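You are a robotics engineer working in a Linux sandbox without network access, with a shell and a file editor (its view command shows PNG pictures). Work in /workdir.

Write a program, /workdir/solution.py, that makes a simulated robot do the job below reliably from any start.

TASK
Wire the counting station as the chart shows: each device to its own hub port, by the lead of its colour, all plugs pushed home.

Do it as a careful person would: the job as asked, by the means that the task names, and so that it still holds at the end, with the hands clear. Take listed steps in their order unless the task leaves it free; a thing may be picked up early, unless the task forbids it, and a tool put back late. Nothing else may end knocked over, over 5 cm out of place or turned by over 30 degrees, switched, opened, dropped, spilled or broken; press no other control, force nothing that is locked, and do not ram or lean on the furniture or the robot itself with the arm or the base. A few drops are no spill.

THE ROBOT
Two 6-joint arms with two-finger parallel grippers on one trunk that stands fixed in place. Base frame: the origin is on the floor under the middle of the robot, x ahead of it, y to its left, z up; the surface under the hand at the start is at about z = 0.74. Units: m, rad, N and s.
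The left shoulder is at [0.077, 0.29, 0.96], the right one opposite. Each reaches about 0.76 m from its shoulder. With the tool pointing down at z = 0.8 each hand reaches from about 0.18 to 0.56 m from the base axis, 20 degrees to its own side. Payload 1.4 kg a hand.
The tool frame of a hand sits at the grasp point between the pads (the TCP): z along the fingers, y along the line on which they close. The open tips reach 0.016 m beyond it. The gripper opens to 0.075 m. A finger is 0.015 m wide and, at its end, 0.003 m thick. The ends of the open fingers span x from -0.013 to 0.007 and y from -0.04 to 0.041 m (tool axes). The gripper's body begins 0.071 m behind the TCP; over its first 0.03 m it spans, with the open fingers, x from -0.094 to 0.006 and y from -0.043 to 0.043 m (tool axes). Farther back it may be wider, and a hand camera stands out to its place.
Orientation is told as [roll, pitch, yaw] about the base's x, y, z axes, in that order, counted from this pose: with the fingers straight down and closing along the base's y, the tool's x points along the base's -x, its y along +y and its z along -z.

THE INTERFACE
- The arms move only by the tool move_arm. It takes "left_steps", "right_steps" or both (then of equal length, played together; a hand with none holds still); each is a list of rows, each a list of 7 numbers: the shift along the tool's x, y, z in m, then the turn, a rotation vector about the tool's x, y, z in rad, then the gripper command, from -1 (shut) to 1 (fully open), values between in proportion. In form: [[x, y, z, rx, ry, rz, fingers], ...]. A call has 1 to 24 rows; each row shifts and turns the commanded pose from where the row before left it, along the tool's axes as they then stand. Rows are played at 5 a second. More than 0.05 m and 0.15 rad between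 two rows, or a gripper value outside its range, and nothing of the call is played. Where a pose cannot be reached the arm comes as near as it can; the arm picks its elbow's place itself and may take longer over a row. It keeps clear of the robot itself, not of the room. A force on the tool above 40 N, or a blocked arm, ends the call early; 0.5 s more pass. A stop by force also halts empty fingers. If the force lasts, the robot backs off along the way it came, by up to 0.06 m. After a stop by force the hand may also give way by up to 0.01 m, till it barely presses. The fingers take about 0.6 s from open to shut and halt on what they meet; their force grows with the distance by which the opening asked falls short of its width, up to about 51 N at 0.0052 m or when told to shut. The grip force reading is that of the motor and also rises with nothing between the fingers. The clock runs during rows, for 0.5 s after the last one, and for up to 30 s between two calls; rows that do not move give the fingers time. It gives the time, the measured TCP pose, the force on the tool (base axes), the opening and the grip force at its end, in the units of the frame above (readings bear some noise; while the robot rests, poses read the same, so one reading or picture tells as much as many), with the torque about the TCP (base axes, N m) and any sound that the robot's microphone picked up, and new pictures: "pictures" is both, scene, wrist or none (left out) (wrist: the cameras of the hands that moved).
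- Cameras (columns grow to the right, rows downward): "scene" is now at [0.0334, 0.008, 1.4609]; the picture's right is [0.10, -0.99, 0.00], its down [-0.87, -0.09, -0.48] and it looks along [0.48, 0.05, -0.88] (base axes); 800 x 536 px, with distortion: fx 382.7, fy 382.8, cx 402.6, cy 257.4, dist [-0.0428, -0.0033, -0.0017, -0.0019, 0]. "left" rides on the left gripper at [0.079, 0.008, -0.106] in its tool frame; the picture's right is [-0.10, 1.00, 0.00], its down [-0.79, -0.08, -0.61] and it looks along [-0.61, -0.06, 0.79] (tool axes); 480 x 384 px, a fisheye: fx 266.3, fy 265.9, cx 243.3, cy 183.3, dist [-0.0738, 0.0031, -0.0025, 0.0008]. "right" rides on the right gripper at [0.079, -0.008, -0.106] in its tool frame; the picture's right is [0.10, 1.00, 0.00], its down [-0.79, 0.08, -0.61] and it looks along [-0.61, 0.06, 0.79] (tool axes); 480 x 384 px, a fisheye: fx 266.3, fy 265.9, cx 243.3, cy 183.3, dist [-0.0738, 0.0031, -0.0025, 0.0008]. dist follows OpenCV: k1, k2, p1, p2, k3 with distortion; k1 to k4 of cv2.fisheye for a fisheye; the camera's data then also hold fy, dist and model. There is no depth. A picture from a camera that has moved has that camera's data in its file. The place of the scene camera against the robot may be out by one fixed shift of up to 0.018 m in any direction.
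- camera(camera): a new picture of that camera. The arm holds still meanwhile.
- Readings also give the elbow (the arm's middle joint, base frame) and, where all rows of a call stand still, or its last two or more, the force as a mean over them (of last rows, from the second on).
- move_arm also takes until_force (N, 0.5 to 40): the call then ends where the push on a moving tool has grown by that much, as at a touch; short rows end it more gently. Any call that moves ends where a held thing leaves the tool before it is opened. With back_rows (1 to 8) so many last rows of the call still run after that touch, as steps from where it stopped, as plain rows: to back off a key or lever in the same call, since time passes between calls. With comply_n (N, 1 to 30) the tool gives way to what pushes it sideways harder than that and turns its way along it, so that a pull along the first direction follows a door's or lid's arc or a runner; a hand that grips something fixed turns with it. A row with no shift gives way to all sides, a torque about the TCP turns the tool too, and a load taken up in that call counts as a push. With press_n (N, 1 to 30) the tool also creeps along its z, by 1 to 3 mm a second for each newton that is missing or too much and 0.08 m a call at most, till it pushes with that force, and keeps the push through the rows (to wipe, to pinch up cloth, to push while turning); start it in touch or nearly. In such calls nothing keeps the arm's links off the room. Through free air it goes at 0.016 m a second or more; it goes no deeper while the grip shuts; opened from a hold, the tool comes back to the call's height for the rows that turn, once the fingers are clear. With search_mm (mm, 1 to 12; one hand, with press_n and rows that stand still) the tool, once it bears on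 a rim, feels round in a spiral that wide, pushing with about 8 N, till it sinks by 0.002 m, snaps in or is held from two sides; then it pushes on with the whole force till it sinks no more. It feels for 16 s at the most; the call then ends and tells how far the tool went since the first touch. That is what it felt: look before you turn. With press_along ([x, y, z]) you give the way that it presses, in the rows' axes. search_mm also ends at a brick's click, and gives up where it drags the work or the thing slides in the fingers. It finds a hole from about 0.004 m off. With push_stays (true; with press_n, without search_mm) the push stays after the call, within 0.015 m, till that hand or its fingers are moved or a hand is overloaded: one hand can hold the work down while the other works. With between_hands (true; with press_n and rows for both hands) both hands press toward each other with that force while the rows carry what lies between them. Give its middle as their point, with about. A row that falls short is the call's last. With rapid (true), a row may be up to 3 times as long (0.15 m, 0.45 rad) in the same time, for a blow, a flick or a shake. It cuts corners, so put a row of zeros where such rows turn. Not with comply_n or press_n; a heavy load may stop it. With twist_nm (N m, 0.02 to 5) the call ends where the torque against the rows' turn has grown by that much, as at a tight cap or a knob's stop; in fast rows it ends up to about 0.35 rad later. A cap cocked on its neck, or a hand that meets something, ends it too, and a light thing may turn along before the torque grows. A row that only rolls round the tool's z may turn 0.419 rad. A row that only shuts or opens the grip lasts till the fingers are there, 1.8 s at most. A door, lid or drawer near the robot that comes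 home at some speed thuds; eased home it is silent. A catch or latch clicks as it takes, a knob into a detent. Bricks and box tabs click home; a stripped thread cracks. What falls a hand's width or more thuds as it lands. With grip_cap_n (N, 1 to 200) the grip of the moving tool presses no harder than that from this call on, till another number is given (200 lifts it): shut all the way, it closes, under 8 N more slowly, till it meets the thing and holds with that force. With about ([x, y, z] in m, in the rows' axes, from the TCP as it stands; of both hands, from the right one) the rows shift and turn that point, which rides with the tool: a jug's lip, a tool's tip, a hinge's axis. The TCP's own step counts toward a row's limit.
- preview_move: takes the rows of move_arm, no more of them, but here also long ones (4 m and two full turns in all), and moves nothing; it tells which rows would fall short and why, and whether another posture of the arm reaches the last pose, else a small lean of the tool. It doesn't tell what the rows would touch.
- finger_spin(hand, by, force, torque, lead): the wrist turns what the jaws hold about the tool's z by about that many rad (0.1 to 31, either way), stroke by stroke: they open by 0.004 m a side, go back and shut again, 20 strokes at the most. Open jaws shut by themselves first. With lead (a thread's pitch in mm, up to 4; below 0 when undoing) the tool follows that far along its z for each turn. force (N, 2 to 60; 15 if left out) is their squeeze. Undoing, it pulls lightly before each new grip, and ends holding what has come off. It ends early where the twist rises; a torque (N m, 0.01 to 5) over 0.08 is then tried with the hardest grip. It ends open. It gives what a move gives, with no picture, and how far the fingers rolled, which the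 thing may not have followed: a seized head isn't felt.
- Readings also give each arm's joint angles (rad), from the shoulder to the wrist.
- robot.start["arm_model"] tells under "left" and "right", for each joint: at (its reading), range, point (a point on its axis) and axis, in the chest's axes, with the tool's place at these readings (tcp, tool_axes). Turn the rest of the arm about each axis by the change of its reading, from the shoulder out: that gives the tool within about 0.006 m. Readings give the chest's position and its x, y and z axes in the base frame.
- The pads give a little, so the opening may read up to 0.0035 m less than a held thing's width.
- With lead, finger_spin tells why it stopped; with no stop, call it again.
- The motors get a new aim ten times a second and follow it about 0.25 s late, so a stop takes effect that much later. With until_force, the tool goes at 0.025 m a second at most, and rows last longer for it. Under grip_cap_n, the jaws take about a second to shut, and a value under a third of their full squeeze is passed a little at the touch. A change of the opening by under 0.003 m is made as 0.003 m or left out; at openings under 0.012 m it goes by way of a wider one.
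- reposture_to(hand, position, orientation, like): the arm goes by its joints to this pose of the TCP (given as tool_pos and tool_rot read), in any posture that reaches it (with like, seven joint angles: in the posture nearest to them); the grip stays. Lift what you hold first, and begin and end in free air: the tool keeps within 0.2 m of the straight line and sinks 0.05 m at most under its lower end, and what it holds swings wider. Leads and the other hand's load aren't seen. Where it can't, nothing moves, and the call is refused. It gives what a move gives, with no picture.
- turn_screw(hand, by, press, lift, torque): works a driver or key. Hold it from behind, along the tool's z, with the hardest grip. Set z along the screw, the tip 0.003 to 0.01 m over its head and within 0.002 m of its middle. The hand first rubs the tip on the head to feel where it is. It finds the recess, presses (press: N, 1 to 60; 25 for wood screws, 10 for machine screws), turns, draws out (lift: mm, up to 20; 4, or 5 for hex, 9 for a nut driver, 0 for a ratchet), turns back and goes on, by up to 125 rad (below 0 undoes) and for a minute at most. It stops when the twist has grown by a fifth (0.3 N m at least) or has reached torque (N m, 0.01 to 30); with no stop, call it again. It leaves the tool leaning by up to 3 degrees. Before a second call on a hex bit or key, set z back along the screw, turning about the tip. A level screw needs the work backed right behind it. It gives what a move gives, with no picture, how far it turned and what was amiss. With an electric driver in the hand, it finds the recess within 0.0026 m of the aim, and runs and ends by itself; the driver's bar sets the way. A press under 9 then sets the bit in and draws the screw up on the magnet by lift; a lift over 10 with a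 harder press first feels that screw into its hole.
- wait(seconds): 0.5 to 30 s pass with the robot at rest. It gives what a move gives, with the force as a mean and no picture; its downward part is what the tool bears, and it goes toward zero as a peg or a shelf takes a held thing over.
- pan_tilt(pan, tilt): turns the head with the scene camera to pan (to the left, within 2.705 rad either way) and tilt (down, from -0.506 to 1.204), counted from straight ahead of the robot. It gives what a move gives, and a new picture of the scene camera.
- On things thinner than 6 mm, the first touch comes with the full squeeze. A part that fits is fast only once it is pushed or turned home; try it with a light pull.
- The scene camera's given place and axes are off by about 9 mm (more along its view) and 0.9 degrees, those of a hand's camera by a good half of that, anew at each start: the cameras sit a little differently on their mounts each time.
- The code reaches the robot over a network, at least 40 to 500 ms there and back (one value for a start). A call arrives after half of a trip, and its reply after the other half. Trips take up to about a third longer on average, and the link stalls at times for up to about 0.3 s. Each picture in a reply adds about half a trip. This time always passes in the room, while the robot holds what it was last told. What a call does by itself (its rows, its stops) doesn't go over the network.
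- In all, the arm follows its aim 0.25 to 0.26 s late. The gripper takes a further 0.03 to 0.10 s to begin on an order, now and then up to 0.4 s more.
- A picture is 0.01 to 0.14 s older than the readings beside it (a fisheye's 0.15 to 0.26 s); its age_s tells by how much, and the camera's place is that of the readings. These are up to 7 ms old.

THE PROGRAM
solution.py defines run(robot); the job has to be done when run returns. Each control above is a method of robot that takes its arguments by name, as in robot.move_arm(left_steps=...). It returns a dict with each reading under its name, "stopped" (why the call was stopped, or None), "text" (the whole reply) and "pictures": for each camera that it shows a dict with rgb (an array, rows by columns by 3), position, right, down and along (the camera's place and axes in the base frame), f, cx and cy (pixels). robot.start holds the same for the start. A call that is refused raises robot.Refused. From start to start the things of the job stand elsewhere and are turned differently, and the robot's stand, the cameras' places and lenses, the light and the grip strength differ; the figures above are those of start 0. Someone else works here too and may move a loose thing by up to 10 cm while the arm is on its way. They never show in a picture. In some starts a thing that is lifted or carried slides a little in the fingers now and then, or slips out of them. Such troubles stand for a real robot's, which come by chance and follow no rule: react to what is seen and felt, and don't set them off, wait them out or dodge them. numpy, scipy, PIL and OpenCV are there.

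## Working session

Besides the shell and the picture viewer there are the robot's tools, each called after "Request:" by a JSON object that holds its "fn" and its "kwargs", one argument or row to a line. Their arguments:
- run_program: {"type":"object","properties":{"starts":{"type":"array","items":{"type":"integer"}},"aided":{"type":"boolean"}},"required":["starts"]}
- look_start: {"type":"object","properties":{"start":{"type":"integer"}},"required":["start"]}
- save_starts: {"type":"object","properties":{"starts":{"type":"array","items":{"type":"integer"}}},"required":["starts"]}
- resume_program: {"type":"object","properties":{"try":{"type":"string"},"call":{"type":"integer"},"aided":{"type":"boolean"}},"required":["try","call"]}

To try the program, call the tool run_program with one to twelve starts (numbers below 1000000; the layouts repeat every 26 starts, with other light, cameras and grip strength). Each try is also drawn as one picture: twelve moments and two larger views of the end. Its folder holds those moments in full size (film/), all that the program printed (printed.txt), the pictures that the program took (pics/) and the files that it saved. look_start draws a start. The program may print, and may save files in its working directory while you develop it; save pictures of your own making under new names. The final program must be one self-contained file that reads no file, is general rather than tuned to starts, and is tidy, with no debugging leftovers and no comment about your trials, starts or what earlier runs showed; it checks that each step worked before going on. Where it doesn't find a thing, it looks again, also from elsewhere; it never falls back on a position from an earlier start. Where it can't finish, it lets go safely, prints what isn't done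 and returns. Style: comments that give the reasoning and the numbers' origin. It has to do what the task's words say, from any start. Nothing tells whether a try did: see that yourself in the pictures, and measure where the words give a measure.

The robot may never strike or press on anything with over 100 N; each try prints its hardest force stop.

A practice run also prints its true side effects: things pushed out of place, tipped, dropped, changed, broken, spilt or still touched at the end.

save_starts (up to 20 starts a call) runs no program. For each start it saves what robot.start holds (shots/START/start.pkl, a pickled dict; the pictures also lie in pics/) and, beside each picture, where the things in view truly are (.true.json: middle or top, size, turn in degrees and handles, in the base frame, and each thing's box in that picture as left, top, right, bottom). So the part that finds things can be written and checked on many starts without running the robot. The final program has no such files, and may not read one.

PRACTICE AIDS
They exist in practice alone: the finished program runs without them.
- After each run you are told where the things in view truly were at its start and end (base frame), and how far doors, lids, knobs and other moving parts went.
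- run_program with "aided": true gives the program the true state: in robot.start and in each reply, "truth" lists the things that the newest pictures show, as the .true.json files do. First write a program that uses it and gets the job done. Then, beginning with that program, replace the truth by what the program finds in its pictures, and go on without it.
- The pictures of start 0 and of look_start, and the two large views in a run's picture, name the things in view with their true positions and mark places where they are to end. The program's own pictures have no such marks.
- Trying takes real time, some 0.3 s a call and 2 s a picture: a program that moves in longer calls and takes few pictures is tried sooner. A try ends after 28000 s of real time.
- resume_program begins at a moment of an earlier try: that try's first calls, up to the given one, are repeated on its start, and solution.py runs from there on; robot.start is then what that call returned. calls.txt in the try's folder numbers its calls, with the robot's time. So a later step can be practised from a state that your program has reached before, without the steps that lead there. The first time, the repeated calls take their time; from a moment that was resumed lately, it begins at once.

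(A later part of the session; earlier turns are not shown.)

```bash
cd /workdir; ls; ls dev; wc -l dev/*.py; cat solution.py; cat tmp/stub.py
```

```text
dev
dev_v1
dev_v2
dev_v3
dev_v3b
pics
runs
shots
solution.py
start0
tmp
__pycache__
build.sh
harness.py
lib0.py
p1_base.py
p2_arm.py
p3_plug.py
p4_hold.py
p5_job.py
sol.py
   105 dev/harness.py
    74 dev/lib0.py
   312 dev/p1_base.py
   362 dev/p2_arm.py
   260 dev/p3_plug.py
   282 dev/p4_hold.py
   425 dev/p5_job.py
  1641 dev/sol.py
  3461 total
import sys; sys.path.insert(0,'/workdir/dev')
from harness import *
def run(robot):
    try:
        job=start(robot,'/workdir/runs/023_start6/cp_021.pkl');job.work()
    finally: finish()
import sys; sys.path.insert(0,'/workdir/dev')
from harness import *
def run(robot):
    try:
        job=start(robot)
        job.work()
    finally:
        finish()
```

```bash
cd /workdir; cat dev/p1*.py dev/p2*.py
```

```text
from itertools import product

import cv2
import numpy as np
from scipy.ndimage import map_coordinates
from scipy.spatial import cKDTree
from scipy.spatial.transform import Rotation

# ---------------------------------------------------------------------------
# The station. Its frame lies on the table under the middle of the hub's front:
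# x runs into the devices, y to the left, z up. The devices are bolted down with
# their fronts in one plane. Sizes are measured from rectified hand pictures.
# ---------------------------------------------------------------------------
TABLE_Z = 0.74
LABEL_SIZE = (0.0397, 0.0408)   # each port sits in a label of its lead's colour
LABEL_DEPTH = 0.0005    # a label's thickness; from above, its upper edge is seen at the back
LABEL_Z = 0.040         # height of a label's middle
PORT_Z = 0.034          # height of a port's middle
PORTS = [               # name, y, the plug that it takes
    ("feeder", 0.3172, "barrel"), ("scale", 0.1806, "jack"),
    ("hub", 0.066, "flat"), ("hub", 0.022, "flat"),
    ("hub", -0.022, "flat"), ("hub", -0.066, "flat"),
    ("scanner", -0.1651, "square"), ("printer", -0.2904, "slim")]
DEVICES = np.array([    # boxes as x from, x to, y from, y to, height
    (0, 0.10, 0.270, 0.364, 0.066), (-0.003, 0.105, 0.262, 0.372, 0.118),       # feeder and its bowl
    (0, 0.11, 0.125, 0.236, 0.075), (0, 0.07, -0.090, 0.090, 0.066),            # scale, hub
    (0, 0.07, -0.204, -0.126, 0.066), (0.012, 0.068, -0.190, -0.140, 0.142),    # scanner and its head
    (0, 0.11, -0.341, -0.240, 0.066), (0.030, 0.11, -0.340, -0.240, 0.105)])    # printer and its roll
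COLOURS = {             # hue from, hue to, least saturation (about half of a plug's own; the table has under 0.1)
    "red": (-28, 20, 0.36), "yellow": (33, 72, 0.40), "green": (88, 168, 0.27), "blue": (192, 255, 0.33)}


class Trouble(Exception):
    """A step did not work; the caller may try it afresh."""


# ---------------------------------------------------------------------------
# Poses: 4 x 4 matrices. A twist is a shift followed by a rotation vector.
# ---------------------------------------------------------------------------
def turn(vector):
    return cv2.Rodrigues(np.asarray(vector, float))[0]


def rotvec(matrix):
    return Rotation.from_matrix(matrix).as_rotvec()


def pose(rotation=np.eye(3), place=(0, 0, 0)):
    out = np.eye(4)
    out[:3, :3], out[:3, 3] = rotation, place
    return out


def shift(x, y, z):
    return pose(place=(x, y, z))


def inverse(frame):
    return pose(frame[:3, :3].T, -frame[:3, :3].T @ frame[:3, 3])


def apply(frame, points):
    return np.asarray(points, float) @ frame[:3, :3].T + frame[:3, 3]


def twist_pose(twist):
    return pose(turn(twist[3:]), twist[:3])


def pose_twist(frame):
    return np.r_[frame[:3, 3], rotvec(frame[:3, :3])]


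def euler(roll, pitch, yaw):
    return turn([0, 0, yaw]) @ turn([0, pitch, 0]) @ turn([roll, 0, 0])


def hand_axes(roll, pitch, yaw):
    return euler(roll, pitch, yaw) @ np.diag([-1.0, 1.0, -1.0])


def hand_angles(frame):
    return Rotation.from_matrix(frame[:3, :3] @ np.diag([-1.0, 1.0, -1.0])).as_euler("xyz")


def raised(frame, height):
    """The pose moved straight up to that height, unless it is higher already."""
    return shift(0, 0, max(0, height - frame[2, 3])) @ frame


def heading(frame):
    return np.arctan2(frame[1, 0], frame[0, 0])


def tilt(frame):
    """How far a frame's x points down."""
    return -np.arcsin(np.clip(frame[2, 0], -1, 1))


def wrap(angle):
    return (angle + np.pi) % (2 * np.pi) - np.pi


def unit(vectors):
    return vectors / (np.linalg.norm(vectors, axis=-1, keepdims=True) + 1e-12)


# ---------------------------------------------------------------------------
# Pictures
# ---------------------------------------------------------------------------
def sample(image, pixels):
    """Bilinear values of a one-channel image; 0 outside of it."""
    return map_coordinates(image, [pixels[..., 1], pixels[..., 0]], order=1)


class View:
    """One picture with its lens, its colour masks and its camera's pose."""

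    def __init__(self, picture):
        self.lens = picture
        axes = np.array([picture["right"], picture["down"], picture["along"]]).T
        self.told = pose(Rotation.from_matrix(axes).as_matrix(), picture["position"])
        self.pose = self.told
        rgb = picture["rgb"].astype(np.float32)
        # Most of what is in view is grey, which gives the camera's colour cast.
        top, low = rgb.max(2), rgb.min(2)
        grey = rgb[(top > 60) & (top < 240) & (top - low < 0.3 * top)]
        if len(grey):
            rgb /= np.median(grey / grey.mean(1, keepdims=True), axis=0)
        self.rgb = rgb
        smooth = cv2.GaussianBlur(rgb, (0, 0), 0.6)
        hue, saturation, self.value = cv2.split(cv2.cvtColor(smooth / 255, cv2.COLOR_RGB2HSV))
        saturation *= saturation * self.value > 0.075       # the grain of dark things is no colour
        self.tints = {colour: saturation / least * ((hue - a) % 360 < b - a)
                      for colour, (a, b, least) in COLOURS.items()}
        self.masks = {colour: (tint > 1).astype(np.float32) for colour, tint in self.tints.items()}

    def pixels(self, points):
        """Where points given in the camera's own frame appear."""
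        lens, (x, y, z) = self.lens, np.moveaxis(np.asarray(points, float), -1, 0)
        d = lens["dist"]
        if lens["model"] == "fisheye":
            radius = np.hypot(x, y) + 1e-12
            angle = np.arctan2(radius, z)
            scale = angle * np.polyval([d[3], d[2], d[1], d[0], 1], np.minimum(angle, 1.6) ** 2) / radius
            u, v = x * scale, y * scale
        else:
            x, y = x / z, y / z
            r2 = np.minimum(x * x + y * y, 2.5)
            scale = np.polyval([d[4], d[1], d[0], 1], r2)
            u = x * scale + 2 * d[2] * x * y + d[3] * (r2 + 2 * x * x)
            v = y * scale + d[2] * (r2 + 2 * y * y) + 2 * d[3] * x * y
        return np.stack([lens["f"] * u + lens["cx"], lens["fy"] * v + lens["cy"]], -1)

    def project(self, points):
        return self.pixels(apply(inverse(self.pose), points))

    def rays(self, pixels):
        lens = self.lens
        matrix = np.array([[lens["f"], 0, lens["cx"]], [0, lens["fy"], lens["cy"]], [0, 0, 1]])
        undo = cv2.fisheye.undistortPoints if lens["model"] == "fisheye" else cv2.undistortPoints
        flat = undo(np.asarray(pixels, float).reshape(-1, 1, 2), matrix, np.array(lens["dist"], float))
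        return np.c_[flat[:, 0], np.ones(len(flat))] @ self.pose[:3, :3].T

    def on_level(self, pixels, height):
        """The points at that height which these pixels show."""
        rays = self.rays(pixels)
        return self.pose[:3, 3] + rays * (height - self.pose[2, 3]) / rays[:, 2:]

    def sees(self, pixels, margin=3):
        rows, columns = self.value.shape
        return np.all((pixels > margin) & (pixels < [columns - 1 - margin, rows - 1 - margin]), axis=-1)

    def edges(self, colour, pixels, normals, reach):
        """How far along each normal the colour ends, to a part of a pixel; NaN for no edge."""
        # Sheen pales a plug and its glow tints the table, so a fall of the tint is sought, not a level.
        steps = np.arange(-reach - 2, reach + 2.01, 0.5)
        tint = np.minimum(sample(self.tints[colour], pixels[:, None] + steps[:, None] * normals[:, None]), 1.6)
        fall = tint[:, :-4] - tint[:, 4:]
        worth = np.where((tint[:, 4:] < 1) & (fall > 0.4), fall, 0) / (1 + (steps[2:-2] / (reach + 1)) ** 2)
        coarse = steps[2:-2][worth.argmax(1)]
        # The edge lies where the colour is half way from the inner to the outer one.
        fine = coarse[:, None] + np.arange(-2.25, 2.3, 0.25)
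        line = pixels[:, None] + fine[..., None] * normals[:, None]
        colours = np.stack([sample(self.rgb[..., c], line) for c in range(3)], -1)
        contrast = colours[:, 0] - colours[:, -1]
        power = (contrast ** 2).sum(1)
        share = ((colours - colours[:, -1:]) * contrast[:, None]).sum(2) / (power[:, None] + 1e-6)
        found = fine[:, 0] + 0.25 * (np.clip(share, 0, 1).sum(1) - 0.5)
        good = (worth.max(1) > 0) & (power > 20 ** 2) & self.sees(line[:, 0]) & self.sees(line[:, -1])
        return np.where(good, found, np.nan)


def slopes(function, steps):
    """Numerical Jacobian of a function of a vector at zero, and its value there."""
    value = function(np.zeros(len(steps)))
    return np.stack([(function(row) - value) / h for row, h in zip(np.diag(steps), steps)], -1), value


TWIST_STEPS = np.array([1e-5] * 3 + [1e-4] * 3)


# ---------------------------------------------------------------------------
# The labels, as marks that tell where a camera truly is
# ---------------------------------------------------------------------------
class Station:
    def __init__(self, frame, colours):
        self.frame = frame          # in the robot's base frame, as the head camera has it
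        self.colours = colours      # of the labels, in the order of PORTS
        along = np.linspace(-0.4, 0.4, 13)
        rim = [(t, s / 2, 0, s) for s in (1, -1) for t in along] + [(s / 2, t, s, 0) for s in (1, -1) for t in along]
        rim = np.array(rim)
        self.rims = [np.c_[(rim[:, 1] + 0.5) * LABEL_DEPTH, [y, LABEL_Z] + rim[:, :2] * LABEL_SIZE]
                     for _, y, _ in PORTS]
        self.outward = np.c_[0 * rim[:, 0], rim[:, 2:]]

    def align(self, view):
        """Swing the camera until the labels fall on their colours; good to a few pixels."""
        masks = {colour: cv2.GaussianBlur(mask, (0, 0), 2) for colour, mask in view.masks.items()}
        rims = np.array(self.rims)[:, ::3]
        points = apply(inverse(view.pose), np.stack([rims - 0.006 * self.outward[::3],
                                                     rims + 0.006 * self.outward[::3]], 1))
        best = np.zeros(3)
        for spacing, count in ((0.03, (6, 6, 2)), (0.01, (3, 3, 5))):
            grid = np.stack(np.meshgrid(*[np.arange(-n, n + 1) for n in count]), -1).reshape(-1, 3)
            swings = best + grid * spacing
            pixels = view.pixels(np.einsum("lspi,nij->lsnpj", points, Rotation.from_rotvec(swings).as_matrix()))
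            score = sum(sample(masks[colour], at[0]).sum(1) - 0.5 * sample(masks[colour], at[1]).sum(1)
                        for colour, at in zip(self.colours, pixels))
            best = swings[score.argmax()]
        view.pose = view.pose @ pose(turn(best))

    def locate(self, view, doubt, hidden=None):
        """Fit view.pose to the labels' edges, given the covariance of its present value.

        Returns what the picture alone says about the pose (information matrix and
        gradient), and the number of edge points that agree.
        """
        expected, prior = view.pose, np.linalg.inv(doubt)
        spread = view.lens["f"] * np.sqrt(np.trace(doubt[:3, :3]) / 0.18 ** 2 + np.trace(doubt[3:, 3:]))
        if spread > 14:
            self.align(view)
        for reach in ((9, 6, 3, 2) if spread > 4 else (5, 3, 2)):
            points, targets, normals = [np.zeros((0, 3))], [np.zeros((0, 2))], [np.zeros((0, 2))]
            for colour, rim in zip(self.colours, self.rims):
                pixels = view.project(rim)
                if np.ptp(pixels, axis=0).min() < 7 or not view.sees(pixels).any():
                    continue
                tangent = unit(view.project(rim + 1e-3 * np.cross(self.outward, [1, 0, 0])) - pixels)
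                normal = tangent[:, ::-1] * [1, -1]
                normal *= np.sign(((pixels - pixels.mean(0)) * normal).sum(1))[:, None]
                found = view.edges(colour, pixels, normal, reach)
                good = np.isfinite(found)
                if hidden is not None:
                    good &= sample(hidden, pixels) < 0.5
                points.append(rim[good])
                targets.append((pixels + found[:, None] * normal)[good])
                normals.append(normal[good])
            points, targets, normals = map(np.concatenate, (points, targets, normals))
            if len(points) < 20:
                view.pose = expected
                return np.zeros((6, 6)), np.zeros(6), 0
            for _ in range(3):
                jacobian, miss = slopes(lambda twist: (
                    (view.pixels(apply(inverse(view.pose @ twist_pose(twist)), points)) - targets) * normals).sum(1),
                    TWIST_STEPS)
                # Neighbouring edge points err together, so each counts as good to 0.6 px only.
                weight = 1 / (1 + (miss / (0.25 * reach)) ** 2) / 0.6 ** 2
                information, gradient = jacobian.T @ (weight[:, None] * jacobian), jacobian.T @ (weight * miss)
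                step = -np.linalg.solve(information + prior,
                                        gradient + prior @ pose_twist(inverse(expected) @ view.pose))
                view.pose = view.pose @ twist_pose(step)
        return information, gradient + information @ step, int((np.abs(miss) < 0.8).sum())


def find_station(view):
    """The station in a head picture: the row of label-sized patches with the ports' spacing."""
    patches = []
    for colour, mask in view.masks.items():
        solid = cv2.morphologyEx(cv2.morphologyEx(mask, cv2.MORPH_CLOSE, np.ones((3, 3))),
                                 cv2.MORPH_OPEN, np.ones((4, 4)))
        for outline in cv2.findContours(solid.astype(np.uint8), cv2.RETR_EXTERNAL, cv2.CHAIN_APPROX_NONE)[0]:
            points = view.on_level(outline[:, 0], TABLE_Z + LABEL_Z)[:, :2]
            if 0.025 < np.ptp(points[:, 1]) < 0.06 and np.ptp(points[:, 0]) < 0.06:
                patches.append((colour, (points.min(0) + points.max(0)) / 2))
    places = np.array([place for _, place in patches]).reshape(-1, 2)
    offsets = np.array([y for _, y, _ in PORTS])
    best = (np.inf, None, None)
    for place in places:
        for offset in offsets:
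            for yaw in np.arange(-0.4, 0.41, 0.02):
                left = np.array([-np.sin(yaw), np.cos(yaw)])
                gaps = np.linalg.norm((place + np.outer(offsets - offset, left))[:, None] - places, axis=2)
                cost = np.minimum(gaps.min(1), 0.02).sum()
                if cost < best[0]:
                    best = (cost, pose(euler(0, 0, yaw), [*(place - offset * left), TABLE_Z]), gaps)
    _, frame, gaps = best
    if frame is None or (gaps.min(1) < 0.016).sum() < 6:
        return None
    # A label's colour is the one that fills most of it, even if a lead runs across.
    view.pose = inverse(frame) @ view.told
    spots = np.stack(np.meshgrid([0], *[np.linspace(-0.012, 0.012, 7)] * 2), -1).reshape(-1, 3)
    colours = [max(COLOURS, key=lambda c: sample(view.masks[c], view.project(spots + [0, y, LABEL_Z])).sum())
               for y in offsets]
    if not sorted(colours[2:6]) == sorted(colours[:2] + colours[6:]) == sorted(COLOURS):
        return None
    station = Station(frame, colours)
< truncated lines 308-403 >
...ation = turn(axis * angle)
            frame = frame @ pose(rotation, point - rotation @ point)
        return frame @ self.tool, np.array(axes), np.array(points)

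    def true_chain(self, joints, slack):
        """As chain, with the errors and in the station's frame; also each joint's lever for sag."""
        tool, axes, points = self.chain(joints)
        down, hand = [0, 0, -1], apply(tool, [-0.035, 0, -0.11])
        levers = (axes * np.cross(hand - points, down)).sum(1)
        levers[:3] += (axes[:3] * np.cross(points[3] - points[:3], down)).sum(1)
        true = joints + self.errors[OFFSETS] + self.errors[SAG] * levers
        true[0] -= self.errors[LAG] * slack
        stand = twist_pose(self.errors[STAND]) @ self.base
        true_tool, axes, points = self.chain(true)
        return stand @ true_tool, axes @ stand[:3, :3].T, apply(stand, points), levers, tool

    def solve(self, goal, joints=None, margin=0.03):
        """Joint readings at which the tool truly is at the goal; None if it is out of reach."""
        joints = self.joints if joints is None else joints
        goal = inverse(self.local) @ goal
        for _ in range(40):
            tool, axes, points, _, _ = self.true_chain(joints, self.slack)
            miss = pose_twist(inverse(tool) @ goal)
            if np.abs(miss).max() < 5e-5:
                return joints
            jacobian = twists_at(tool, axes, points)
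            step = np.linalg.solve(jacobian.T @ jacobian + 1e-5 * np.eye(6), jacobian.T @ miss)
            moved = np.clip(joints + step * min(1, 0.5 / np.abs(step).max()),
                            self.limits[:, 0] + margin, self.limits[:, 1] - margin)
            if np.abs(moved - joints).max() < 1e-5:
                break
            joints = moved
        return None

    def reaches(self, *goals, margin=0.08):
        joints = self.home
        for goal in goals:
            # A quick test first: the last joint turns the hand by 2.06 rad from the arm's bearing at most.
            x, y, _ = goal[:3, 3] - apply(self.base, self.points[0])
            if np.hypot(x, y) > 0.68 or abs(hand_angles(goal)[2] - np.arctan2(y, x)) > 2.25:
                return False
            joints = self.solve(goal, joints, margin)
            if joints is None:
                return False
        return True

    def clearance(self, tool, opening, boxes):
        """The hand's least distance from the boxes, the table (but for the fingers) and the robot's own stand."""
        shape = hand_shape(opening)
        points, radii = apply(tool, shape[:, :3]), shape[:, 3]
        # The stand's plate begins 0.16 m ahead of the base's origin and is 0.83 m high; the arm keeps off it.
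        x, y, z = apply(inverse(self.base), points).T
        stand = np.maximum(np.maximum(x - 0.165, z - 0.835), np.abs(y) - 0.43) - radii
        table = (points[:, 2] - radii)[shape[:, 2] < -0.03]
        return min((box_gaps(points, boxes) - radii).min(), stand.min(), table.min() - 0.004)

    # -- readings -----------------------------------------------------------
    def note(self, reply):
        side = self.side
        joints = np.array(reply[side + "_joint angles"])[JOINTS]
        self.slack = np.clip(self.slack + (joints[0] - self.joints[0]) / PLAY, -1, 1)
        self.joints = joints
        self.read = pose(hand_axes(*reply[side + "_tool_rot"]), reply[side + "_tool_pos"])
        self.width = reply[side + "_width"]
        if reply.get("heard"):
            self.sounds.append(str(reply["heard"]))

    @property
    def pose(self):
        true, _, _, _, told = self.true_chain(self.joints, self.slack)
        return self.local @ true @ inverse(told) @ self.read

    def camera_model(self, joints, slack, told_camera):
        """The camera's modelled pose, its Jacobian in the errors, and the scatter around it."""
        true, axes, points, levers, told = self.true_chain(joints, slack)
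        camera = true @ inverse(told) @ told_camera @ twist_pose(self.errors[MOUNT])
        by_joint = twists_at(camera, axes, points)
        jacobian = np.c_[by_joint, by_joint * levers, -slack * by_joint[:, 0], np.eye(6),
                         np.vstack([camera[:3, :3].T, np.zeros((3, 3))]),
                         twists_at(camera, np.eye(3), np.zeros((3, 3)))]
        scatter = (by_joint * JOINT_SCATTER ** 2) @ by_joint.T + np.diag([2e-4] * 3 + [5e-4] * 3) ** 2
        return camera, jacobian, scatter

    def look(self, reply=None, hidden=None):
        """A hand picture, located against the labels. The model learns from it."""
        if reply is None or self.side not in reply["pictures"]:
            reply = self.robot.camera(camera=self.side)
        view = View(reply["pictures"][self.side])
        state = (self.joints, self.slack, view.told)
        self.told_mount = inverse(self.read) @ view.told
        view.pose, jacobian, scatter = self.camera_model(*state)
        doubt = jacobian @ self.covariance @ jacobian.T + scatter
        information, gradient, view.marks = self.station.locate(view, doubt, hidden and hidden(view))
        if view.marks >= 25:
            keep = np.eye(6) - information @ np.linalg.inv(information + np.linalg.inv(scatter))
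            self.sightings.append((state, view.pose, keep @ information, keep @ gradient))
            self.calibrate()
            self.local = view.pose @ inverse(self.camera_model(*state)[0])
        else:
            view.pose = self.local @ self.camera_model(*state)[0]
        return view

    def finger_mask(self, view):
        """The pixels of a picture, this hand's or the other's, that the fingers cover."""
        canvas = np.zeros(view.value.shape, np.float32)
        for side in (1, -1):
            outline = finger_outline(self.width)
            inner = outline * [1, 0, 1] + [0, self.width / 2, 0]
            paint(canvas, view.project(apply(self.pose, np.r_[outline, inner] * [1, side, 1])))
        return canvas

    @property
    def mount(self):
        """The camera in the tool's frame."""
        return self.told_mount @ twist_pose(self.errors[MOUNT])

    def note_fingertips(self, view):
        """Find the open fingers' ends against the table: they tie the camera to the tool."""
        grid = np.stack(np.meshgrid(*[np.arange(-30, 30, 0.25)] * 2), -1)
        for tip, sightings in zip(FINGERTIPS, self.tip_sightings):
            expected, behind = view.pixels(apply(inverse(self.mount), [tip, tip - [0, 0, 0.01]]))
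            if not -0.24 < view.on_level(expected, 0)[0, 0] < -0.03:
                continue
            ahead = unit(expected - behind)
            pixels = expected + grid[..., :1] * ahead + grid[..., 1:] * ahead[::-1] * [1, -1]
            value = sample(view.value, pixels)
            dark, bright = np.percentile(value, 2), np.median(value[:, -40:])
            _, parts = cv2.connectedComponents((value < 0.55 * dark + 0.45 * bright).astype(np.uint8))
            finger = parts == np.bincount(parts[:, 0], minlength=2)[1:].argmax() + 1
            widths = finger.sum(0)
            end = int((widths > 4).sum())
            # A finger is a narrow wedge; anything else is dark background that merged with it.
            if bright > 1.7 * dark and 50 < end < 225 and 12 < widths[end - 16] < 44 > widths[end - 48] / 1.7:
                sightings.append(pixels[int(round(np.nonzero(finger[:, end - 16:end])[0].mean())), end])
        self.eye = view
        self.calibrate()

    def fingertip_pixels(self):
        """The ends' places in the picture, once two sightings of each agree."""
        places = []
        for sightings in map(np.array, self.tip_sightings):
            agreeing = [sightings[np.linalg.norm(sightings - one, axis=1) < 1.5] for one in sightings]
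            if max(map(len, agreeing), default=0) < 2:
                return None
            places.append(max(agreeing, key=len).mean(0))
        return np.array(places)

    def calibrate(self):
        """Least squares of the arm's errors over all pictures so far."""
        tips = self.fingertip_pixels()
        for _ in range(3 if len(self.sightings) < 8 else 1):
            information = np.diag(ERROR_SPREAD ** -2.0)
            gradient = information @ (self.errors - USUAL_ERRORS)
            for state, seen, weight, slope in self.sightings:
                camera, jacobian, _ = self.camera_model(*state)
                miss = pose_twist(inverse(seen) @ camera)
                trust = 1 / (1 + miss @ weight @ miss / 30)     # pictures in contact or amiss count less
                information += trust * jacobian.T @ weight @ jacobian
                gradient += trust * jacobian.T @ (weight @ miss + slope)
            if tips is not None:
                jacobian, miss = slopes(lambda twist: (self.eye.pixels(
                    apply(inverse(self.mount @ twist_pose(twist)), FINGERTIPS)) - tips).ravel() / 0.5, TWIST_STEPS)
                information[MOUNT, MOUNT] += jacobian.T @ jacobian
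                gradient[MOUNT] += jacobian.T @ miss
            self.covariance = np.linalg.inv(information)
            self.errors = self.errors - self.covariance @ gradient

    # -- motion -------------------------------------------------------------
    def play(self, rows, picture=False, may_stop=False):
        """Send rows of (shift, turn) at the present opening, and follow the commanded pose."""
        grip = float(np.clip(2 * self.opening / OPEN_WIDTH - 1, -1, 1))
        for first in range(0, len(rows), 24):
            part, last = rows[first:first + 24], first + 24 >= len(rows)
            reply = self.robot.move_arm(**{self.side + "_steps": [[*map(float, row), grip] for row in part]},
                                        pictures="wrist" if picture and last else "none", grip_cap_n=self.squeeze)
            self.note(reply)
            for row in part:
                self.command = self.command @ twist_pose(np.asarray(row, float))
            # After a stop the robot goes on from where it is.
            why = reply["stopped"] or ("out of reach" in reply["text"] and "out of reach")
            if why:
                self.command = self.read
                if not may_stop:
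                    raise Trouble(f"the {self.side} arm stopped ({why})")
                break
        return reply

    def rows_to(self, commands, speeds):
        """Rows through these commanded poses, in m/s (one for all, or one each); a repeated pose is a pause."""
        rows, now = [], self.command
        for goal, speed in zip(commands, np.broadcast_to(speeds, len(commands))):
            travel, swing = goal[:3, 3] - now[:3, 3], rotvec(now[:3, :3].T @ goal[:3, :3])
            count = int(max(np.linalg.norm(travel) / min(speed / 5, 0.048),
                            np.linalg.norm(swing) / min(speed * 0.9, 0.14)) + 1)
            for _ in range(count):
                rows.append(np.r_[now[:3, :3].T @ travel, swing] / count)
                now = now @ twist_pose(rows[-1])
        return rows

    def nudge(self, x, y, z, speed, picture=False):
        """Shift the hand along the station's axes, as far as it will go."""
        rows = self.rows_to([inverse(self.base) @ shift(x, y, z) @ self.base @ self.command], speed)
        return self.play(rows + [np.zeros(6)] * picture, picture, may_stop=True)

    def joints_for(self, goal, near=None):
        for joints in (near, self.home):
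            joints = self.solve(goal, joints)
            if joints is not None:
                return joints
        raise Trouble(f"the {self.side} hand cannot reach {goal[:3, 3].round(3)}")

    def wind_up(self, joints, point, force):
        """How far the soft joints' commands must lead, for a point of the tool to push with this force."""
        tool, axes, points, _, _ = self.true_chain(joints, self.slack)
        return np.cross(axes, apply(tool, point) - points) @ force / STIFFNESS

    def move(self, *goals, speed=0.2, rest=0, picture=False):
        """Go through true poses; speed in m/s. The yaw never passes 180 degrees, which no wrist can."""
        commands, now, joints = [], self.pose, self.joints
        for goal in goals:
            a, b = (np.r_[frame[:3, 3], hand_angles(frame)] for frame in (now, goal))
            count = int(max(np.linalg.norm((b - a)[:3]) / min(speed / 5, 0.048),
                            np.linalg.norm((b - a)[3:]) / min(speed * 0.9, 0.14)) * 1.1 + 1)
            way = [joints]
            for point in np.linspace(a, b, count + 1)[1:]:
                way.append(self.solve(pose(hand_axes(*point[3:]), point[:3]), way[-1]))
                if way[-1] is None:     # the straight way leaves the reach; the way by the joints never does
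                    way = np.linspace(joints, self.joints_for(goal, joints), count + 1)
                    break
            commands += [self.chain(step)[0] for step in way[1:]]
            now, joints = goal, way[-1]
        return self.play(self.rows_to(commands, speed) + [np.zeros(6)] * (rest + picture), picture)

    def travel(self, goal, height=SAFE_Z, **options):
        """Straight up, across at that height, and straight down to the goal."""
        self.local = np.eye(4)
        return self.move(self.highest(self.pose, height), self.highest(goal, height), goal, **options)

    def highest(self, frame, height):
        """The pose raised as near to that height as the arm can."""
        for z in np.arange(height, frame[2, 3], -0.02):
            if self.reaches(raised(frame, z), margin=0.04):
                return raised(frame, z)
        return frame

    def grip(self, opening, rest=1, **options):
        self.opening = opening
        return self.play([np.zeros(6)] * rest, **options)

    def settle(self, goal, tolerance=0.0006, tries=5):
        """Friction leaves the tool millimetres off: add what is missing to the command."""
        for _ in range(tries):
            miss = pose_twist(inverse(self.pose) @ goal)
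            if np.linalg.norm(miss[:3]) < tolerance and np.linalg.norm(miss[3:]) < 0.02:
                return True
            self.play(self.rows_to([self.command @ twist_pose(0.8 * miss)], 0.05))
        return False

    def park(self):
        """Up and out to the side, clear of the head camera's view and of the other arm."""
        place, angles = [0.22, 0.47 * self.sign, TABLE_Z + 0.25], [0, -0.3, 0]
        aside = pose(hand_axes(*angles), place)
        if np.linalg.norm(self.read[:3, 3] - place) < 0.03:
            return
        self.local = np.eye(4)
        try:
            self.move(self.highest(self.pose, SAFE_Z), self.base @ aside, speed=0.24)
        except Trouble:     # too near to the robot's own body for the straight way: get clear of the table at least
            self.nudge(0, 0, max(0, SAFE_Z - self.pose[2, 3]), 0.1)
        # This makes the commanded pose exactly known again, whatever stops there were.
        self.note(self.robot.reposture_to(hand=self.side, position=place, orientation=angles))
        self.command = aside
```

```bash
cd /workdir; sed -n 300,312p dev/p1*.py; sed -n 1,100p dev/p2*.py
```

```text
    # A label's colour is the one that fills most of it, even if a lead runs across.
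    view.pose = inverse(frame) @ view.told
    spots = np.stack(np.meshgrid([0], *[np.linspace(-0.012, 0.012, 7)] * 2), -1).reshape(-1, 3)
    colours = [max(COLOURS, key=lambda c: sample(view.masks[c], view.project(spots + [0, y, LABEL_Z])).sum())
               for y in offsets]
    if not sorted(colours[2:6]) == sorted(colours[:2] + colours[6:]) == sorted(COLOURS):
        return None
    station = Station(frame, colours)
    station.locate(view, HEAD_DOUBT)
    return station


HEAD_DOUBT = np.diag([0.01] * 3 + [0.012] * 3) ** 2    # the head camera's told pose: about 1 cm and 0.7 degrees


# ---------------------------------------------------------------------------
# An arm. Its readings are degrees off, mostly by a fixed error in each joint, by
# sag and by play. Every hand picture that shows labels refines a model of these
# errors, so that poses can be given and read in the station's frame.
# ---------------------------------------------------------------------------
JOINTS = [0, 1, 3, 4, 5, 6]     # the readings list seven; the third is a dummy
OPEN_WIDTH = 0.075
LIGHT_GRIP, FIRM_GRIP = 14, 200     # N; fingers that close on the table could wedge the hand with their full force
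PLAY = 0.0025                   # half the play in the base joint, rad
OFFSETS, SAG, LAG, MOUNT, STAND = slice(0, 6), slice(6, 12), 12, slice(13, 19), slice(19, 25)
USUAL_ERRORS = np.r_[np.zeros(6), 0, 0.009, 0.002, 0.03, 0.06, 0, PLAY, np.zeros(12)]
ERROR_SPREAD = np.r_[0.015, 0.015, 0.015, 0.05, 0.05, 0.07,         # joint zeros, rad
                     1e-6, 0.01, 0.01, 0.06, 0.06, 0.06,            # sag, rad for each m of lever
                     0.001,                                         # play
                     [0.004] * 3, [0.006] * 3,                      # hand camera on its mount
                     0.015, 0.015, 0.003, 0.004, 0.003, 0.015]      # robot against the station
STIFFNESS = np.array([80, 80, 80, 10, 10, 10])      # N m for each rad that a joint trails its command
FRICTION_SPAN = np.array([0.012, 0.022, 0.022, 0.016, 0.008, 0.008])   # a joint may stay put while its command turns this far
JOINT_SCATTER = np.array([0.001, 0.0007, 0.001, 0.002, 0.002, 0.002])   # what the model leaves, rad
FINGERTIPS = np.array([[0.005, 0.039, 0.016], [0.005, -0.039, 0.016]])  # the open fingers' ends, as the camera sees them


SAFE_Z = 0.15                   # with the tool this high, the whole hand clears every device


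def finger_outline(opening):
    """Corners of one finger in the tool's frame, from the hand's pictures and the robot's data."""
    return np.array([(0.005, 0.002, 0.016), (0.012, 0.006, -0.022), (0.008, 0.024, -0.058),
                     (-0.018, 0.003, -0.001), (-0.088, 0.012, -0.06)]) + [0, opening / 2, 0]


def hand_shape(opening):
    """Spheres (x, y, z, radius) in the tool's frame that outline the hand."""
    tip, knee, heel, nose, brow = finger_outline(opening)
    front, back = (-0.094, 0.046, -0.071), (0.008, 0.05, -0.071)
    lines = [(tip, knee), (knee, heel), (tip, nose), (nose, brow), (nose, heel), (brow, heel),
             (front, back), (front, (-0.094, 0, -0.071)), (back, (0.008, 0.05, -0.1))]
    points = np.concatenate([np.linspace(a, b, 8) for a, b in lines])
    points = np.r_[points, points * [1, -1, 1]]
    return np.r_[np.c_[points, np.zeros(len(points))], [CAMERA_BALL, (-0.04, 0, -0.15, 0.05)]]


CAMERA_BALL = (0.079, 0, -0.106, 0.026)


def box_gaps(points, boxes):
    """Each point's distance from the nearest of these boxes, which stand on the table."""
    x, y, z = (points[:, axis, None] for axis in range(3))
    outside = [np.maximum(boxes[:, 0] - x, x - boxes[:, 1]), np.maximum(boxes[:, 2] - y, y - boxes[:, 3]), z - boxes[:, 4]]
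    return np.linalg.norm(np.maximum(outside, 0), axis=0).min(1)


def twists_at(frame, axes, points):
    """Columns: how the frame moves, in its own axes, for a turn about each of these lines."""
    back = frame[:3, :3].T
    return np.vstack([back @ np.cross(axes, frame[:3, 3] - points).T, back @ axes.T])


class Arm:
    def __init__(self, robot, side):
        self.robot, self.side = robot, side
        self.sign = 1 if side == "left" else -1
        model, start = robot.start["arm_model"][side], robot.start
        chest = pose(np.array(start["chest axes"], float).T, start["chest position"])
        self.home = np.array(model["at"])[JOINTS]
        self.limits = np.array(model["range"])[JOINTS]
        self.points = apply(chest, np.array(model["point"])[JOINTS])
        self.axes = unit(np.array(model["axis"])[JOINTS] @ chest[:3, :3].T)
        self.tool = chest @ pose(Rotation.from_matrix(np.array(model["tool_axes"]).T).as_matrix(), model["tcp"])
        self.errors = USUAL_ERRORS.copy()
        self.covariance = np.diag(ERROR_SPREAD ** 2)
        self.sightings, self.tip_sightings = [], ([], [])
        self.station = None
        self.base = shift(0, 0, -TABLE_Z)   # the base frame in the station's, once that is found
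        self.local = np.eye(4)      # what the last picture showed beyond the model
        self.joints, self.slack = self.home, 0.0
        self.sounds = []
        self.note(start)
        self.command = self.read
        self.opening, self.squeeze = self.width, LIGHT_GRIP

    # -- kinematics ---------------------------------------------------------
    def chain(self, joints):
        """The tool's pose in the base frame, and the joints' axes and points."""
        frame, axes, points = np.eye(4), [], []
        for axis, point, angle in zip(self.axes, self.points, joints - self.home):
            axes.append(frame[:3, :3] @ axis)
            points.append(apply(frame, point))
            rotation = turn(axis * angle)
            frame = frame @ pose(rotation, point - rotation @ point)
        return frame @ self.tool, np.array(axes), np.array(points)

    def true_chain(self, joints, slack):
        """As chain, with the errors and in the station's frame; also each joint's lever for sag."""
        tool, axes, points = self.chain(joints)
        down, hand = [0, 0, -1], apply(tool, [-0.035, 0, -0.11])
        levers = (axes * np.cross(hand - points, down)).sum(1)
        levers[:3] += (axes[:3] * np.cross(points[3] - points[:3], down)).sum(1)
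```

```bash
cd /workdir; cat dev/p3*.py
```

```text
# ---------------------------------------------------------------------------
# Plugs. A plug's frame lies in the middle of its body's front, which is flush
# with the device once it is home; x runs along the metal tip, z is up in the port.
# ---------------------------------------------------------------------------
BODY, CONE = 0.028, 0.009    # lengths of every plug's body and of the cone behind it


class Shape:
    """A rounded body with a metal tip before it and a cone for the cable behind it (sizes in mm)."""

    def __init__(self, width, height, corner, tip, tip_width, tip_height):
        self.width, self.height, self.tip = np.array([width, height, tip]) / 1000
        self.round = width == height
        angles = np.radians([a + 90 * quarter for quarter in range(4) for a in (0, 30, 60, 90)])
        ring = np.c_[np.cos(angles), np.sin(angles)]
        centres = np.repeat([[1, 1], [-1, 1], [-1, -1], [1, -1]], 4, 0) * [width / 2 - corner, height / 2 - corner]
        self.body = np.array([[x, *point] for bend in np.radians([0, 45, 90])
                              for x in (corner * (np.sin(bend) - 1), corner * (1 - np.sin(bend)) - 1000 * BODY)
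                              for point in centres + ring * corner * np.cos(bend)]) / 1000
        self.cone = np.array([[x, *(point * radius)] for point in ring
                              for x, radius in ((-BODY, 0.004), (-BODY - CONE, 0.0026))])
        self.cable = np.array([[x, *(point * radius)] for point in ring
                               for x, radius in ((-BODY - CONE, 0.0023), (-BODY - CONE - 0.012, 0.005))])
        self.stub = np.array([[x, *(point * 0.0018)] for point in ring for x in (-BODY - CONE, -BODY - CONE - 0.014)])
        self.metal = np.array([[x, y * tip_width / 2, z * tip_height / 2]
                               for x in (0, tip) for y in (1, -1) for z in (1, -1)]) / 1000
        self.middle = np.array([-BODY / 2, 0, 0])

    def extent(self, angle):
        """Its size across, in a direction that is rolled by this angle from its width."""
        return self.width if self.round else self.width * abs(np.cos(angle)) + self.height * abs(np.sin(angle))


SHAPES = {"flat": Shape(16.8, 9.4, 1.9, 9, 12, 4.5), "square": Shape(14.8, 11.9, 1.9, 13, 12, 8),
          "slim": Shape(12.7, 7.8, 1.6, 7, 8.3, 2.6), "barrel": Shape(10.7, 10.7, 3.5, 9, 5.5, 5.5),
          "jack": Shape(9.7, 9.7, 3.1, 14, 3.5, 3.5)}


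def hull(pixels):
    """Indices of the convex outline of these pixels."""
    return cv2.convexHull(pixels.astype(np.float32), returnPoints=False)[:, 0]


def depth_inside(pixels, outline):
    """How far inside the convex outline of a set of points each pixel is; below 0 outside."""
    corners = outline[hull(outline)]
    sides = unit(np.roll(corners, -1, 0) - corners)
    gaps = pixels[:, None] - corners
    return (sides[:, 0] * gaps[..., 1] - sides[:, 1] * gaps[..., 0]).min(1)


def paint(canvas, pixels, value=1.0):
    cv2.fillConvexPoly(canvas, np.round(pixels[hull(pixels)] * 16).astype(np.int32), value, cv2.LINE_8, 4)


class Plug:
    def __init__(self, colour, kind, frame, shape=None):
        self.colour, self.kind, self.frame = colour, kind, frame
        self.shape = shape or SHAPES[kind]
        self.fill = self.score = 0.0    # share and area (mm2) of its silhouette that showed its colour
        self.match = 0.0        # share of its outline that the last picture bore out

    @property
    def middle(self):
        return apply(self.frame, self.shape.middle)

    @property
    def roll(self):
        """How far it is rolled about its length."""
        return 0.0 if self.shape.round else np.arctan2(self.frame[2, 1], self.frame[2, 2])

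    def silhouette(self, view, margin):
        canvas = np.zeros(view.value.shape, np.float32)
        for part in (self.shape.body, self.shape.cone, self.shape.stub):
            paint(canvas, view.project(apply(self.frame, part)))
        return cv2.dilate(canvas, np.ones((2 * margin + 1,) * 2))

    def outline(self, view):
        """Points of the plug's frame on its coloured outline, with their pixels and outward normals."""
        shape = self.shape
        body, cone, cable, metal = (view.project(apply(self.frame, part))
                                    for part in (shape.body, shape.cone, shape.cable, shape.metal))
        from_front = apply(inverse(self.frame), view.pose[:3, 3])[0] > 0
        found = []
        for part, pixels, covers in ((shape.body, body, [cone, cable] + [metal] * bool(from_front)),
                                     (shape.cone, cone, [body, cable])):
            order = hull(pixels)
            order = np.r_[order, order[0]]
            sides = np.diff(pixels[order], axis=0)
            run = np.r_[0, np.cumsum(np.linalg.norm(sides, axis=1))]
            stations = np.arange(0.5, run[-1], 1.5)
            points = np.stack([np.interp(stations, run, column) for column in part[order].T], 1)
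            at = view.project(apply(self.frame, points))
            normals = unit(sides[np.searchsorted(run, stations) - 1])[:, ::-1] * [1, -1]
            free = np.all([depth_inside(at, cover) < -1.2 for cover in covers], axis=0)
            found.append((points[free], at[free], normals[free]))
        return [np.concatenate(columns) for columns in zip(*found)]

    def moved(self, frame):
        return Plug(self.colour, self.kind, frame)

    def fit(self, view, spread, reaches=(5, 3, 2, 2), pivot=None, hidden=None):
        """Refine the pose on the colour's edges; spread is its doubt, as a twist of the pivot's frame."""
        expected = pose(euler(0, 0, heading(self.frame)), self.middle) if pivot is None else pivot
        centre, prior = inverse(self.frame) @ expected, np.diag(np.asarray(spread, float) ** -2)
        for reach in reaches:
            points, pixels, normals = self.outline(view)
            shown = np.ones(len(pixels), bool) if hidden is None else sample(hidden, pixels) < 0.5
            found = view.edges(self.colour, pixels, normals, reach)
            good = np.isfinite(found) & shown
            if good.sum() < 8:
                self.match = 0.0
                return self
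            points, normals = apply(inverse(centre), points[good]), normals[good]
            targets = pixels[good] + found[good, None] * normals
            for _ in range(2):
                now = self.frame @ centre
                jacobian, miss = slopes(lambda twist: (
                    (view.project(apply(now @ twist_pose(twist), points)) - targets) * normals).sum(1), TWIST_STEPS)
                weight = 1 / (1 + (miss / (0.3 * reach)) ** 2) / 0.7 ** 2
                step = -np.linalg.solve(jacobian.T @ (weight[:, None] * jacobian) + prior,
                                        jacobian.T @ (weight * miss) + prior @ pose_twist(inverse(expected) @ now))
                self.frame = now @ twist_pose(step) @ inverse(centre)
        self.match = np.exp(-((miss + jacobian @ step) / 0.9) ** 2).sum() / shown.sum()
        if self.frame[2, 2] < 0:    # every plug here also fits upside down, so its upper side counts as its top
            self.frame = self.frame @ pose(turn([np.pi, 0, 0]))
        return self

    def fit_lying(self, view, doubt, hidden=None):
        """The best fit near this plug's place. Its springy cable may hold its back up or keep it rolled."""
        spread = [doubt, doubt, 0.001, 0.01 if self.shape.round else 0.12, 0.08, 0.08]

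        def trial(roll, angle=0.0, lift=0.0):
            level = lying(self.colour, self.kind, self.middle, heading(self.frame), roll).frame
            nose = pose(euler(0, 0, heading(level)), level[:3, 3] * [1, 1, 0])
            return (self.moved(nose @ pose(turn([0, angle, 0]), [0, 0, lift]) @ inverse(nose) @ level)
                    .fit(view, spread, pivot=nose @ shift(0, 0, lift), hidden=hidden))

        def best(fits):
            return max(fits, key=lambda plug: plug.match - 25 * plug.middle[2])     # in doubt, it lies low

        rolled = best(map(trial, (0,) if self.shape.round else (0, 0.3, -0.3, 0.7, -0.7, 1.15, -1.15, np.pi / 2)))
        return best([rolled] + [trial(roll, *pitched) for roll in {0, rolled.roll}
                                for pitched in ((0.14, 0), (0.28, 0), (0.42, 0.002), (-0.14, 0.004))])

    def found_again(self, view):
        """As fit_lying, for a plug whose place is known to half a centimetre only."""
        plug = self.fit_lying(view, 0.004)
        if plug.match > 0.75:
            return plug
        return max((self.moved(shift(x, y, 0) @ self.frame).fit_lying(view, 0.003)
                    for x, y in product((-0.005, 0, 0.005), repeat=2)), key=lambda plug: plug.match)


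class Pair(Plug):
    """A lead's two plugs side by side. A hand can take them as one, so that no end is left to swing about."""

    def __init__(self, plugs):
        axes = euler(0, 0, heading(plugs[0].frame + plugs[1].frame))
        (x0, y0, _), (x1, y1, _) = (plug.middle @ axes for plug in plugs)
        sides = [y + side * plug.shape.extent(plug.roll) / 2 for y, plug in zip((y0, y1), plugs) for side in (1, -1)]
        frame = pose(axes, axes @ [(x0 + x1 + BODY) / 2, (min(sides) + max(sides)) / 2, 0.005])
        super().__init__(plugs[0].colour, "pair", frame, Shape(1000 * np.ptp(sides), 10, 2, 0, 0, 0))
        self.plugs, self.gap = plugs, np.ptp(sorted(sides)[1:3])
        self.match = min(plug.match for plug in plugs)
        # The fingers must pass on both sides, and then have both bodies between their pads.
        self.tidy = (self.shape.width < OPEN_WIDTH - 0.006 and abs(x0 - x1) < 0.014
                     and abs(wrap(heading(plugs[0].frame) - heading(plugs[1].frame))) < 0.8)

    def fit_lying(self, view, doubt, hidden=None):
        return Pair([plug.fit_lying(view, doubt, hidden) for plug in self.plugs])

    def found_again(self, view):
        return Pair([plug.found_again(view) for plug in self.plugs])


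def lying(colour, kind, middle, yaw, roll=0.0):
    shape = SHAPES[kind]
    frame = pose(euler(roll, 0, yaw), [middle[0], middle[1], shape.extent(np.pi / 2 - roll) / 2])
    return Plug(colour, kind, frame @ shift(*-shape.middle))


def device_mask(view):
    """The pixels that show devices above a lying plug's height: their labels have the plugs' colours."""
    rows, columns = view.value.shape
    rays = view.rays(np.stack(np.meshgrid(np.arange(0.5, columns, 2), np.arange(0.5, rows, 2)), -1))
    hit = np.zeros(len(rays), bool)
    for x0, x1, y0, y1, height in DEVICES:
        a, b = ((corner - view.pose[:3, 3]) / rays for corner in ([x0, y0, 0.012], [x1, y1, height]))
        hit |= np.maximum(np.minimum(a, b).max(1), 0) < np.maximum(a, b).min(1)
    return cv2.resize(hit.reshape(rows // 2, -1).astype(np.float32), (columns, rows))


def search(view, colour, kinds, hidden, area):
    """Every reading of what may be a plug of this colour in an area (x from, x to, y from, y to)."""
    # Its colour speaks for a plug, grey against it; what is hidden or shows another lead says nothing.
    signed = (view.masks[colour] + sum(view.masks.values()) - 1).clip(max=1) * (1 - hidden)
    # Seen from above in 2 mm cells, a plug is a spot that is thicker than the 4 mm cable.
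    grid = np.stack(np.meshgrid(np.arange(area[0], area[1], 0.002), np.arange(area[2], area[3], 0.002), [0.005]), -1)
    grid = grid[:, :, 0]
    thickness = cv2.GaussianBlur(sample(np.maximum(signed, 0), view.project(grid)), (0, 0), 2.2)
    found = []
    for _ in range(6):
        peak = np.unravel_index(thickness.argmax(), thickness.shape)
        if thickness[peak] < 0.5:
            break
        thickness[np.linalg.norm(grid - grid[peak], axis=2) < 0.016] = 0
        found += match_at(view, signed, colour, kinds, grid[peak])
    return [plug for plug in found if plug.fill > 0.5 and plug.match > 0.4]


def share_out(readings, kinds):
    """One plug of each kind, each in a place of its own, such that they explain the most."""
    def worth(plugs):
        plugs = [plug for plug in plugs if plug]
        if len(plugs) == 2 and np.linalg.norm(plugs[0].middle - plugs[1].middle) < 0.011:
            return -1
        return sum(plug.score for plug in plugs)

    choices = product(*[[None] + [plug for plug in readings if plug.kind == kind] for kind in kinds])
    return dict(zip(kinds, max(choices, key=worth)))


def match_at(view, signed, colour, kinds, spot):
    """For each kind and way of lying, the plug near the spot whose silhouette covers the most colour."""
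    centre = view.project(spot)
    scale = np.linalg.norm(view.project(spot + 0.001 * view.pose[:3, 0]) - centre)      # px for a mm
    zoom, half, slack = 1.5 / scale, 68, 15     # work at 1.5 px for a mm
    patch = cv2.warpAffine(signed, np.array([[zoom, 0, half + slack - zoom * centre[0]],
                                             [0, zoom, half + slack - zoom * centre[1]]]), (2 * (half + slack) + 1,) * 2)

    def trial(kind, on_edge, middle, yaw):
        plug = lying(colour, kind, middle, yaw, on_edge * np.pi / 2)
        origin = view.project(plug.middle)
        canvas = np.zeros((2 * half + 1,) * 2, np.float32)
        # The cone and the first of the cable tell the back from the front.
        for part, weight in ((plug.shape.stub, 0.6), (plug.shape.cone, 1), (plug.shape.body, 1)):
            paint(canvas, (view.project(apply(plug.frame, part)) - origin) * zoom + half, weight)
        _, covered, _, at = cv2.minMaxLoc(cv2.matchTemplate(patch, canvas, cv2.TM_CCORR))
        middle = view.on_level(centre + (np.array(at) - slack) / zoom, plug.middle[2])[0]
        return covered, covered / canvas.sum(), middle, yaw

    plugs = []
    for kind in kinds:
        for on_edge in (False, True)[:2 - SHAPES[kind].round]:
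            rough = max((trial(kind, on_edge, spot, yaw) for yaw in np.radians(np.arange(0, 360, 15))),
                        key=lambda result: result[0])
            for back in (0, np.pi):
                covered, fill, middle, yaw = max((trial(kind, on_edge, rough[2], rough[3] + back + change)
                                                  for change in (-0.12, 0, 0.12)), key=lambda result: result[0])
                plug = lying(colour, kind, middle, yaw, on_edge * np.pi / 2).fit(view, LYING_SPREAD, (3, 2, 2))
                # Standing on edge is the rarer way to lie, so it has to be clearly better.
                plug.fill, plug.score = fill, covered / 1.5 ** 2 * (0.6 + 0.4 * plug.match) * (1 - 0.06 * on_edge)
                plugs.append(plug)
    return plugs


LYING_SPREAD = [0.004, 0.004, 0.001, 0.01, 0.03, 0.1]
```

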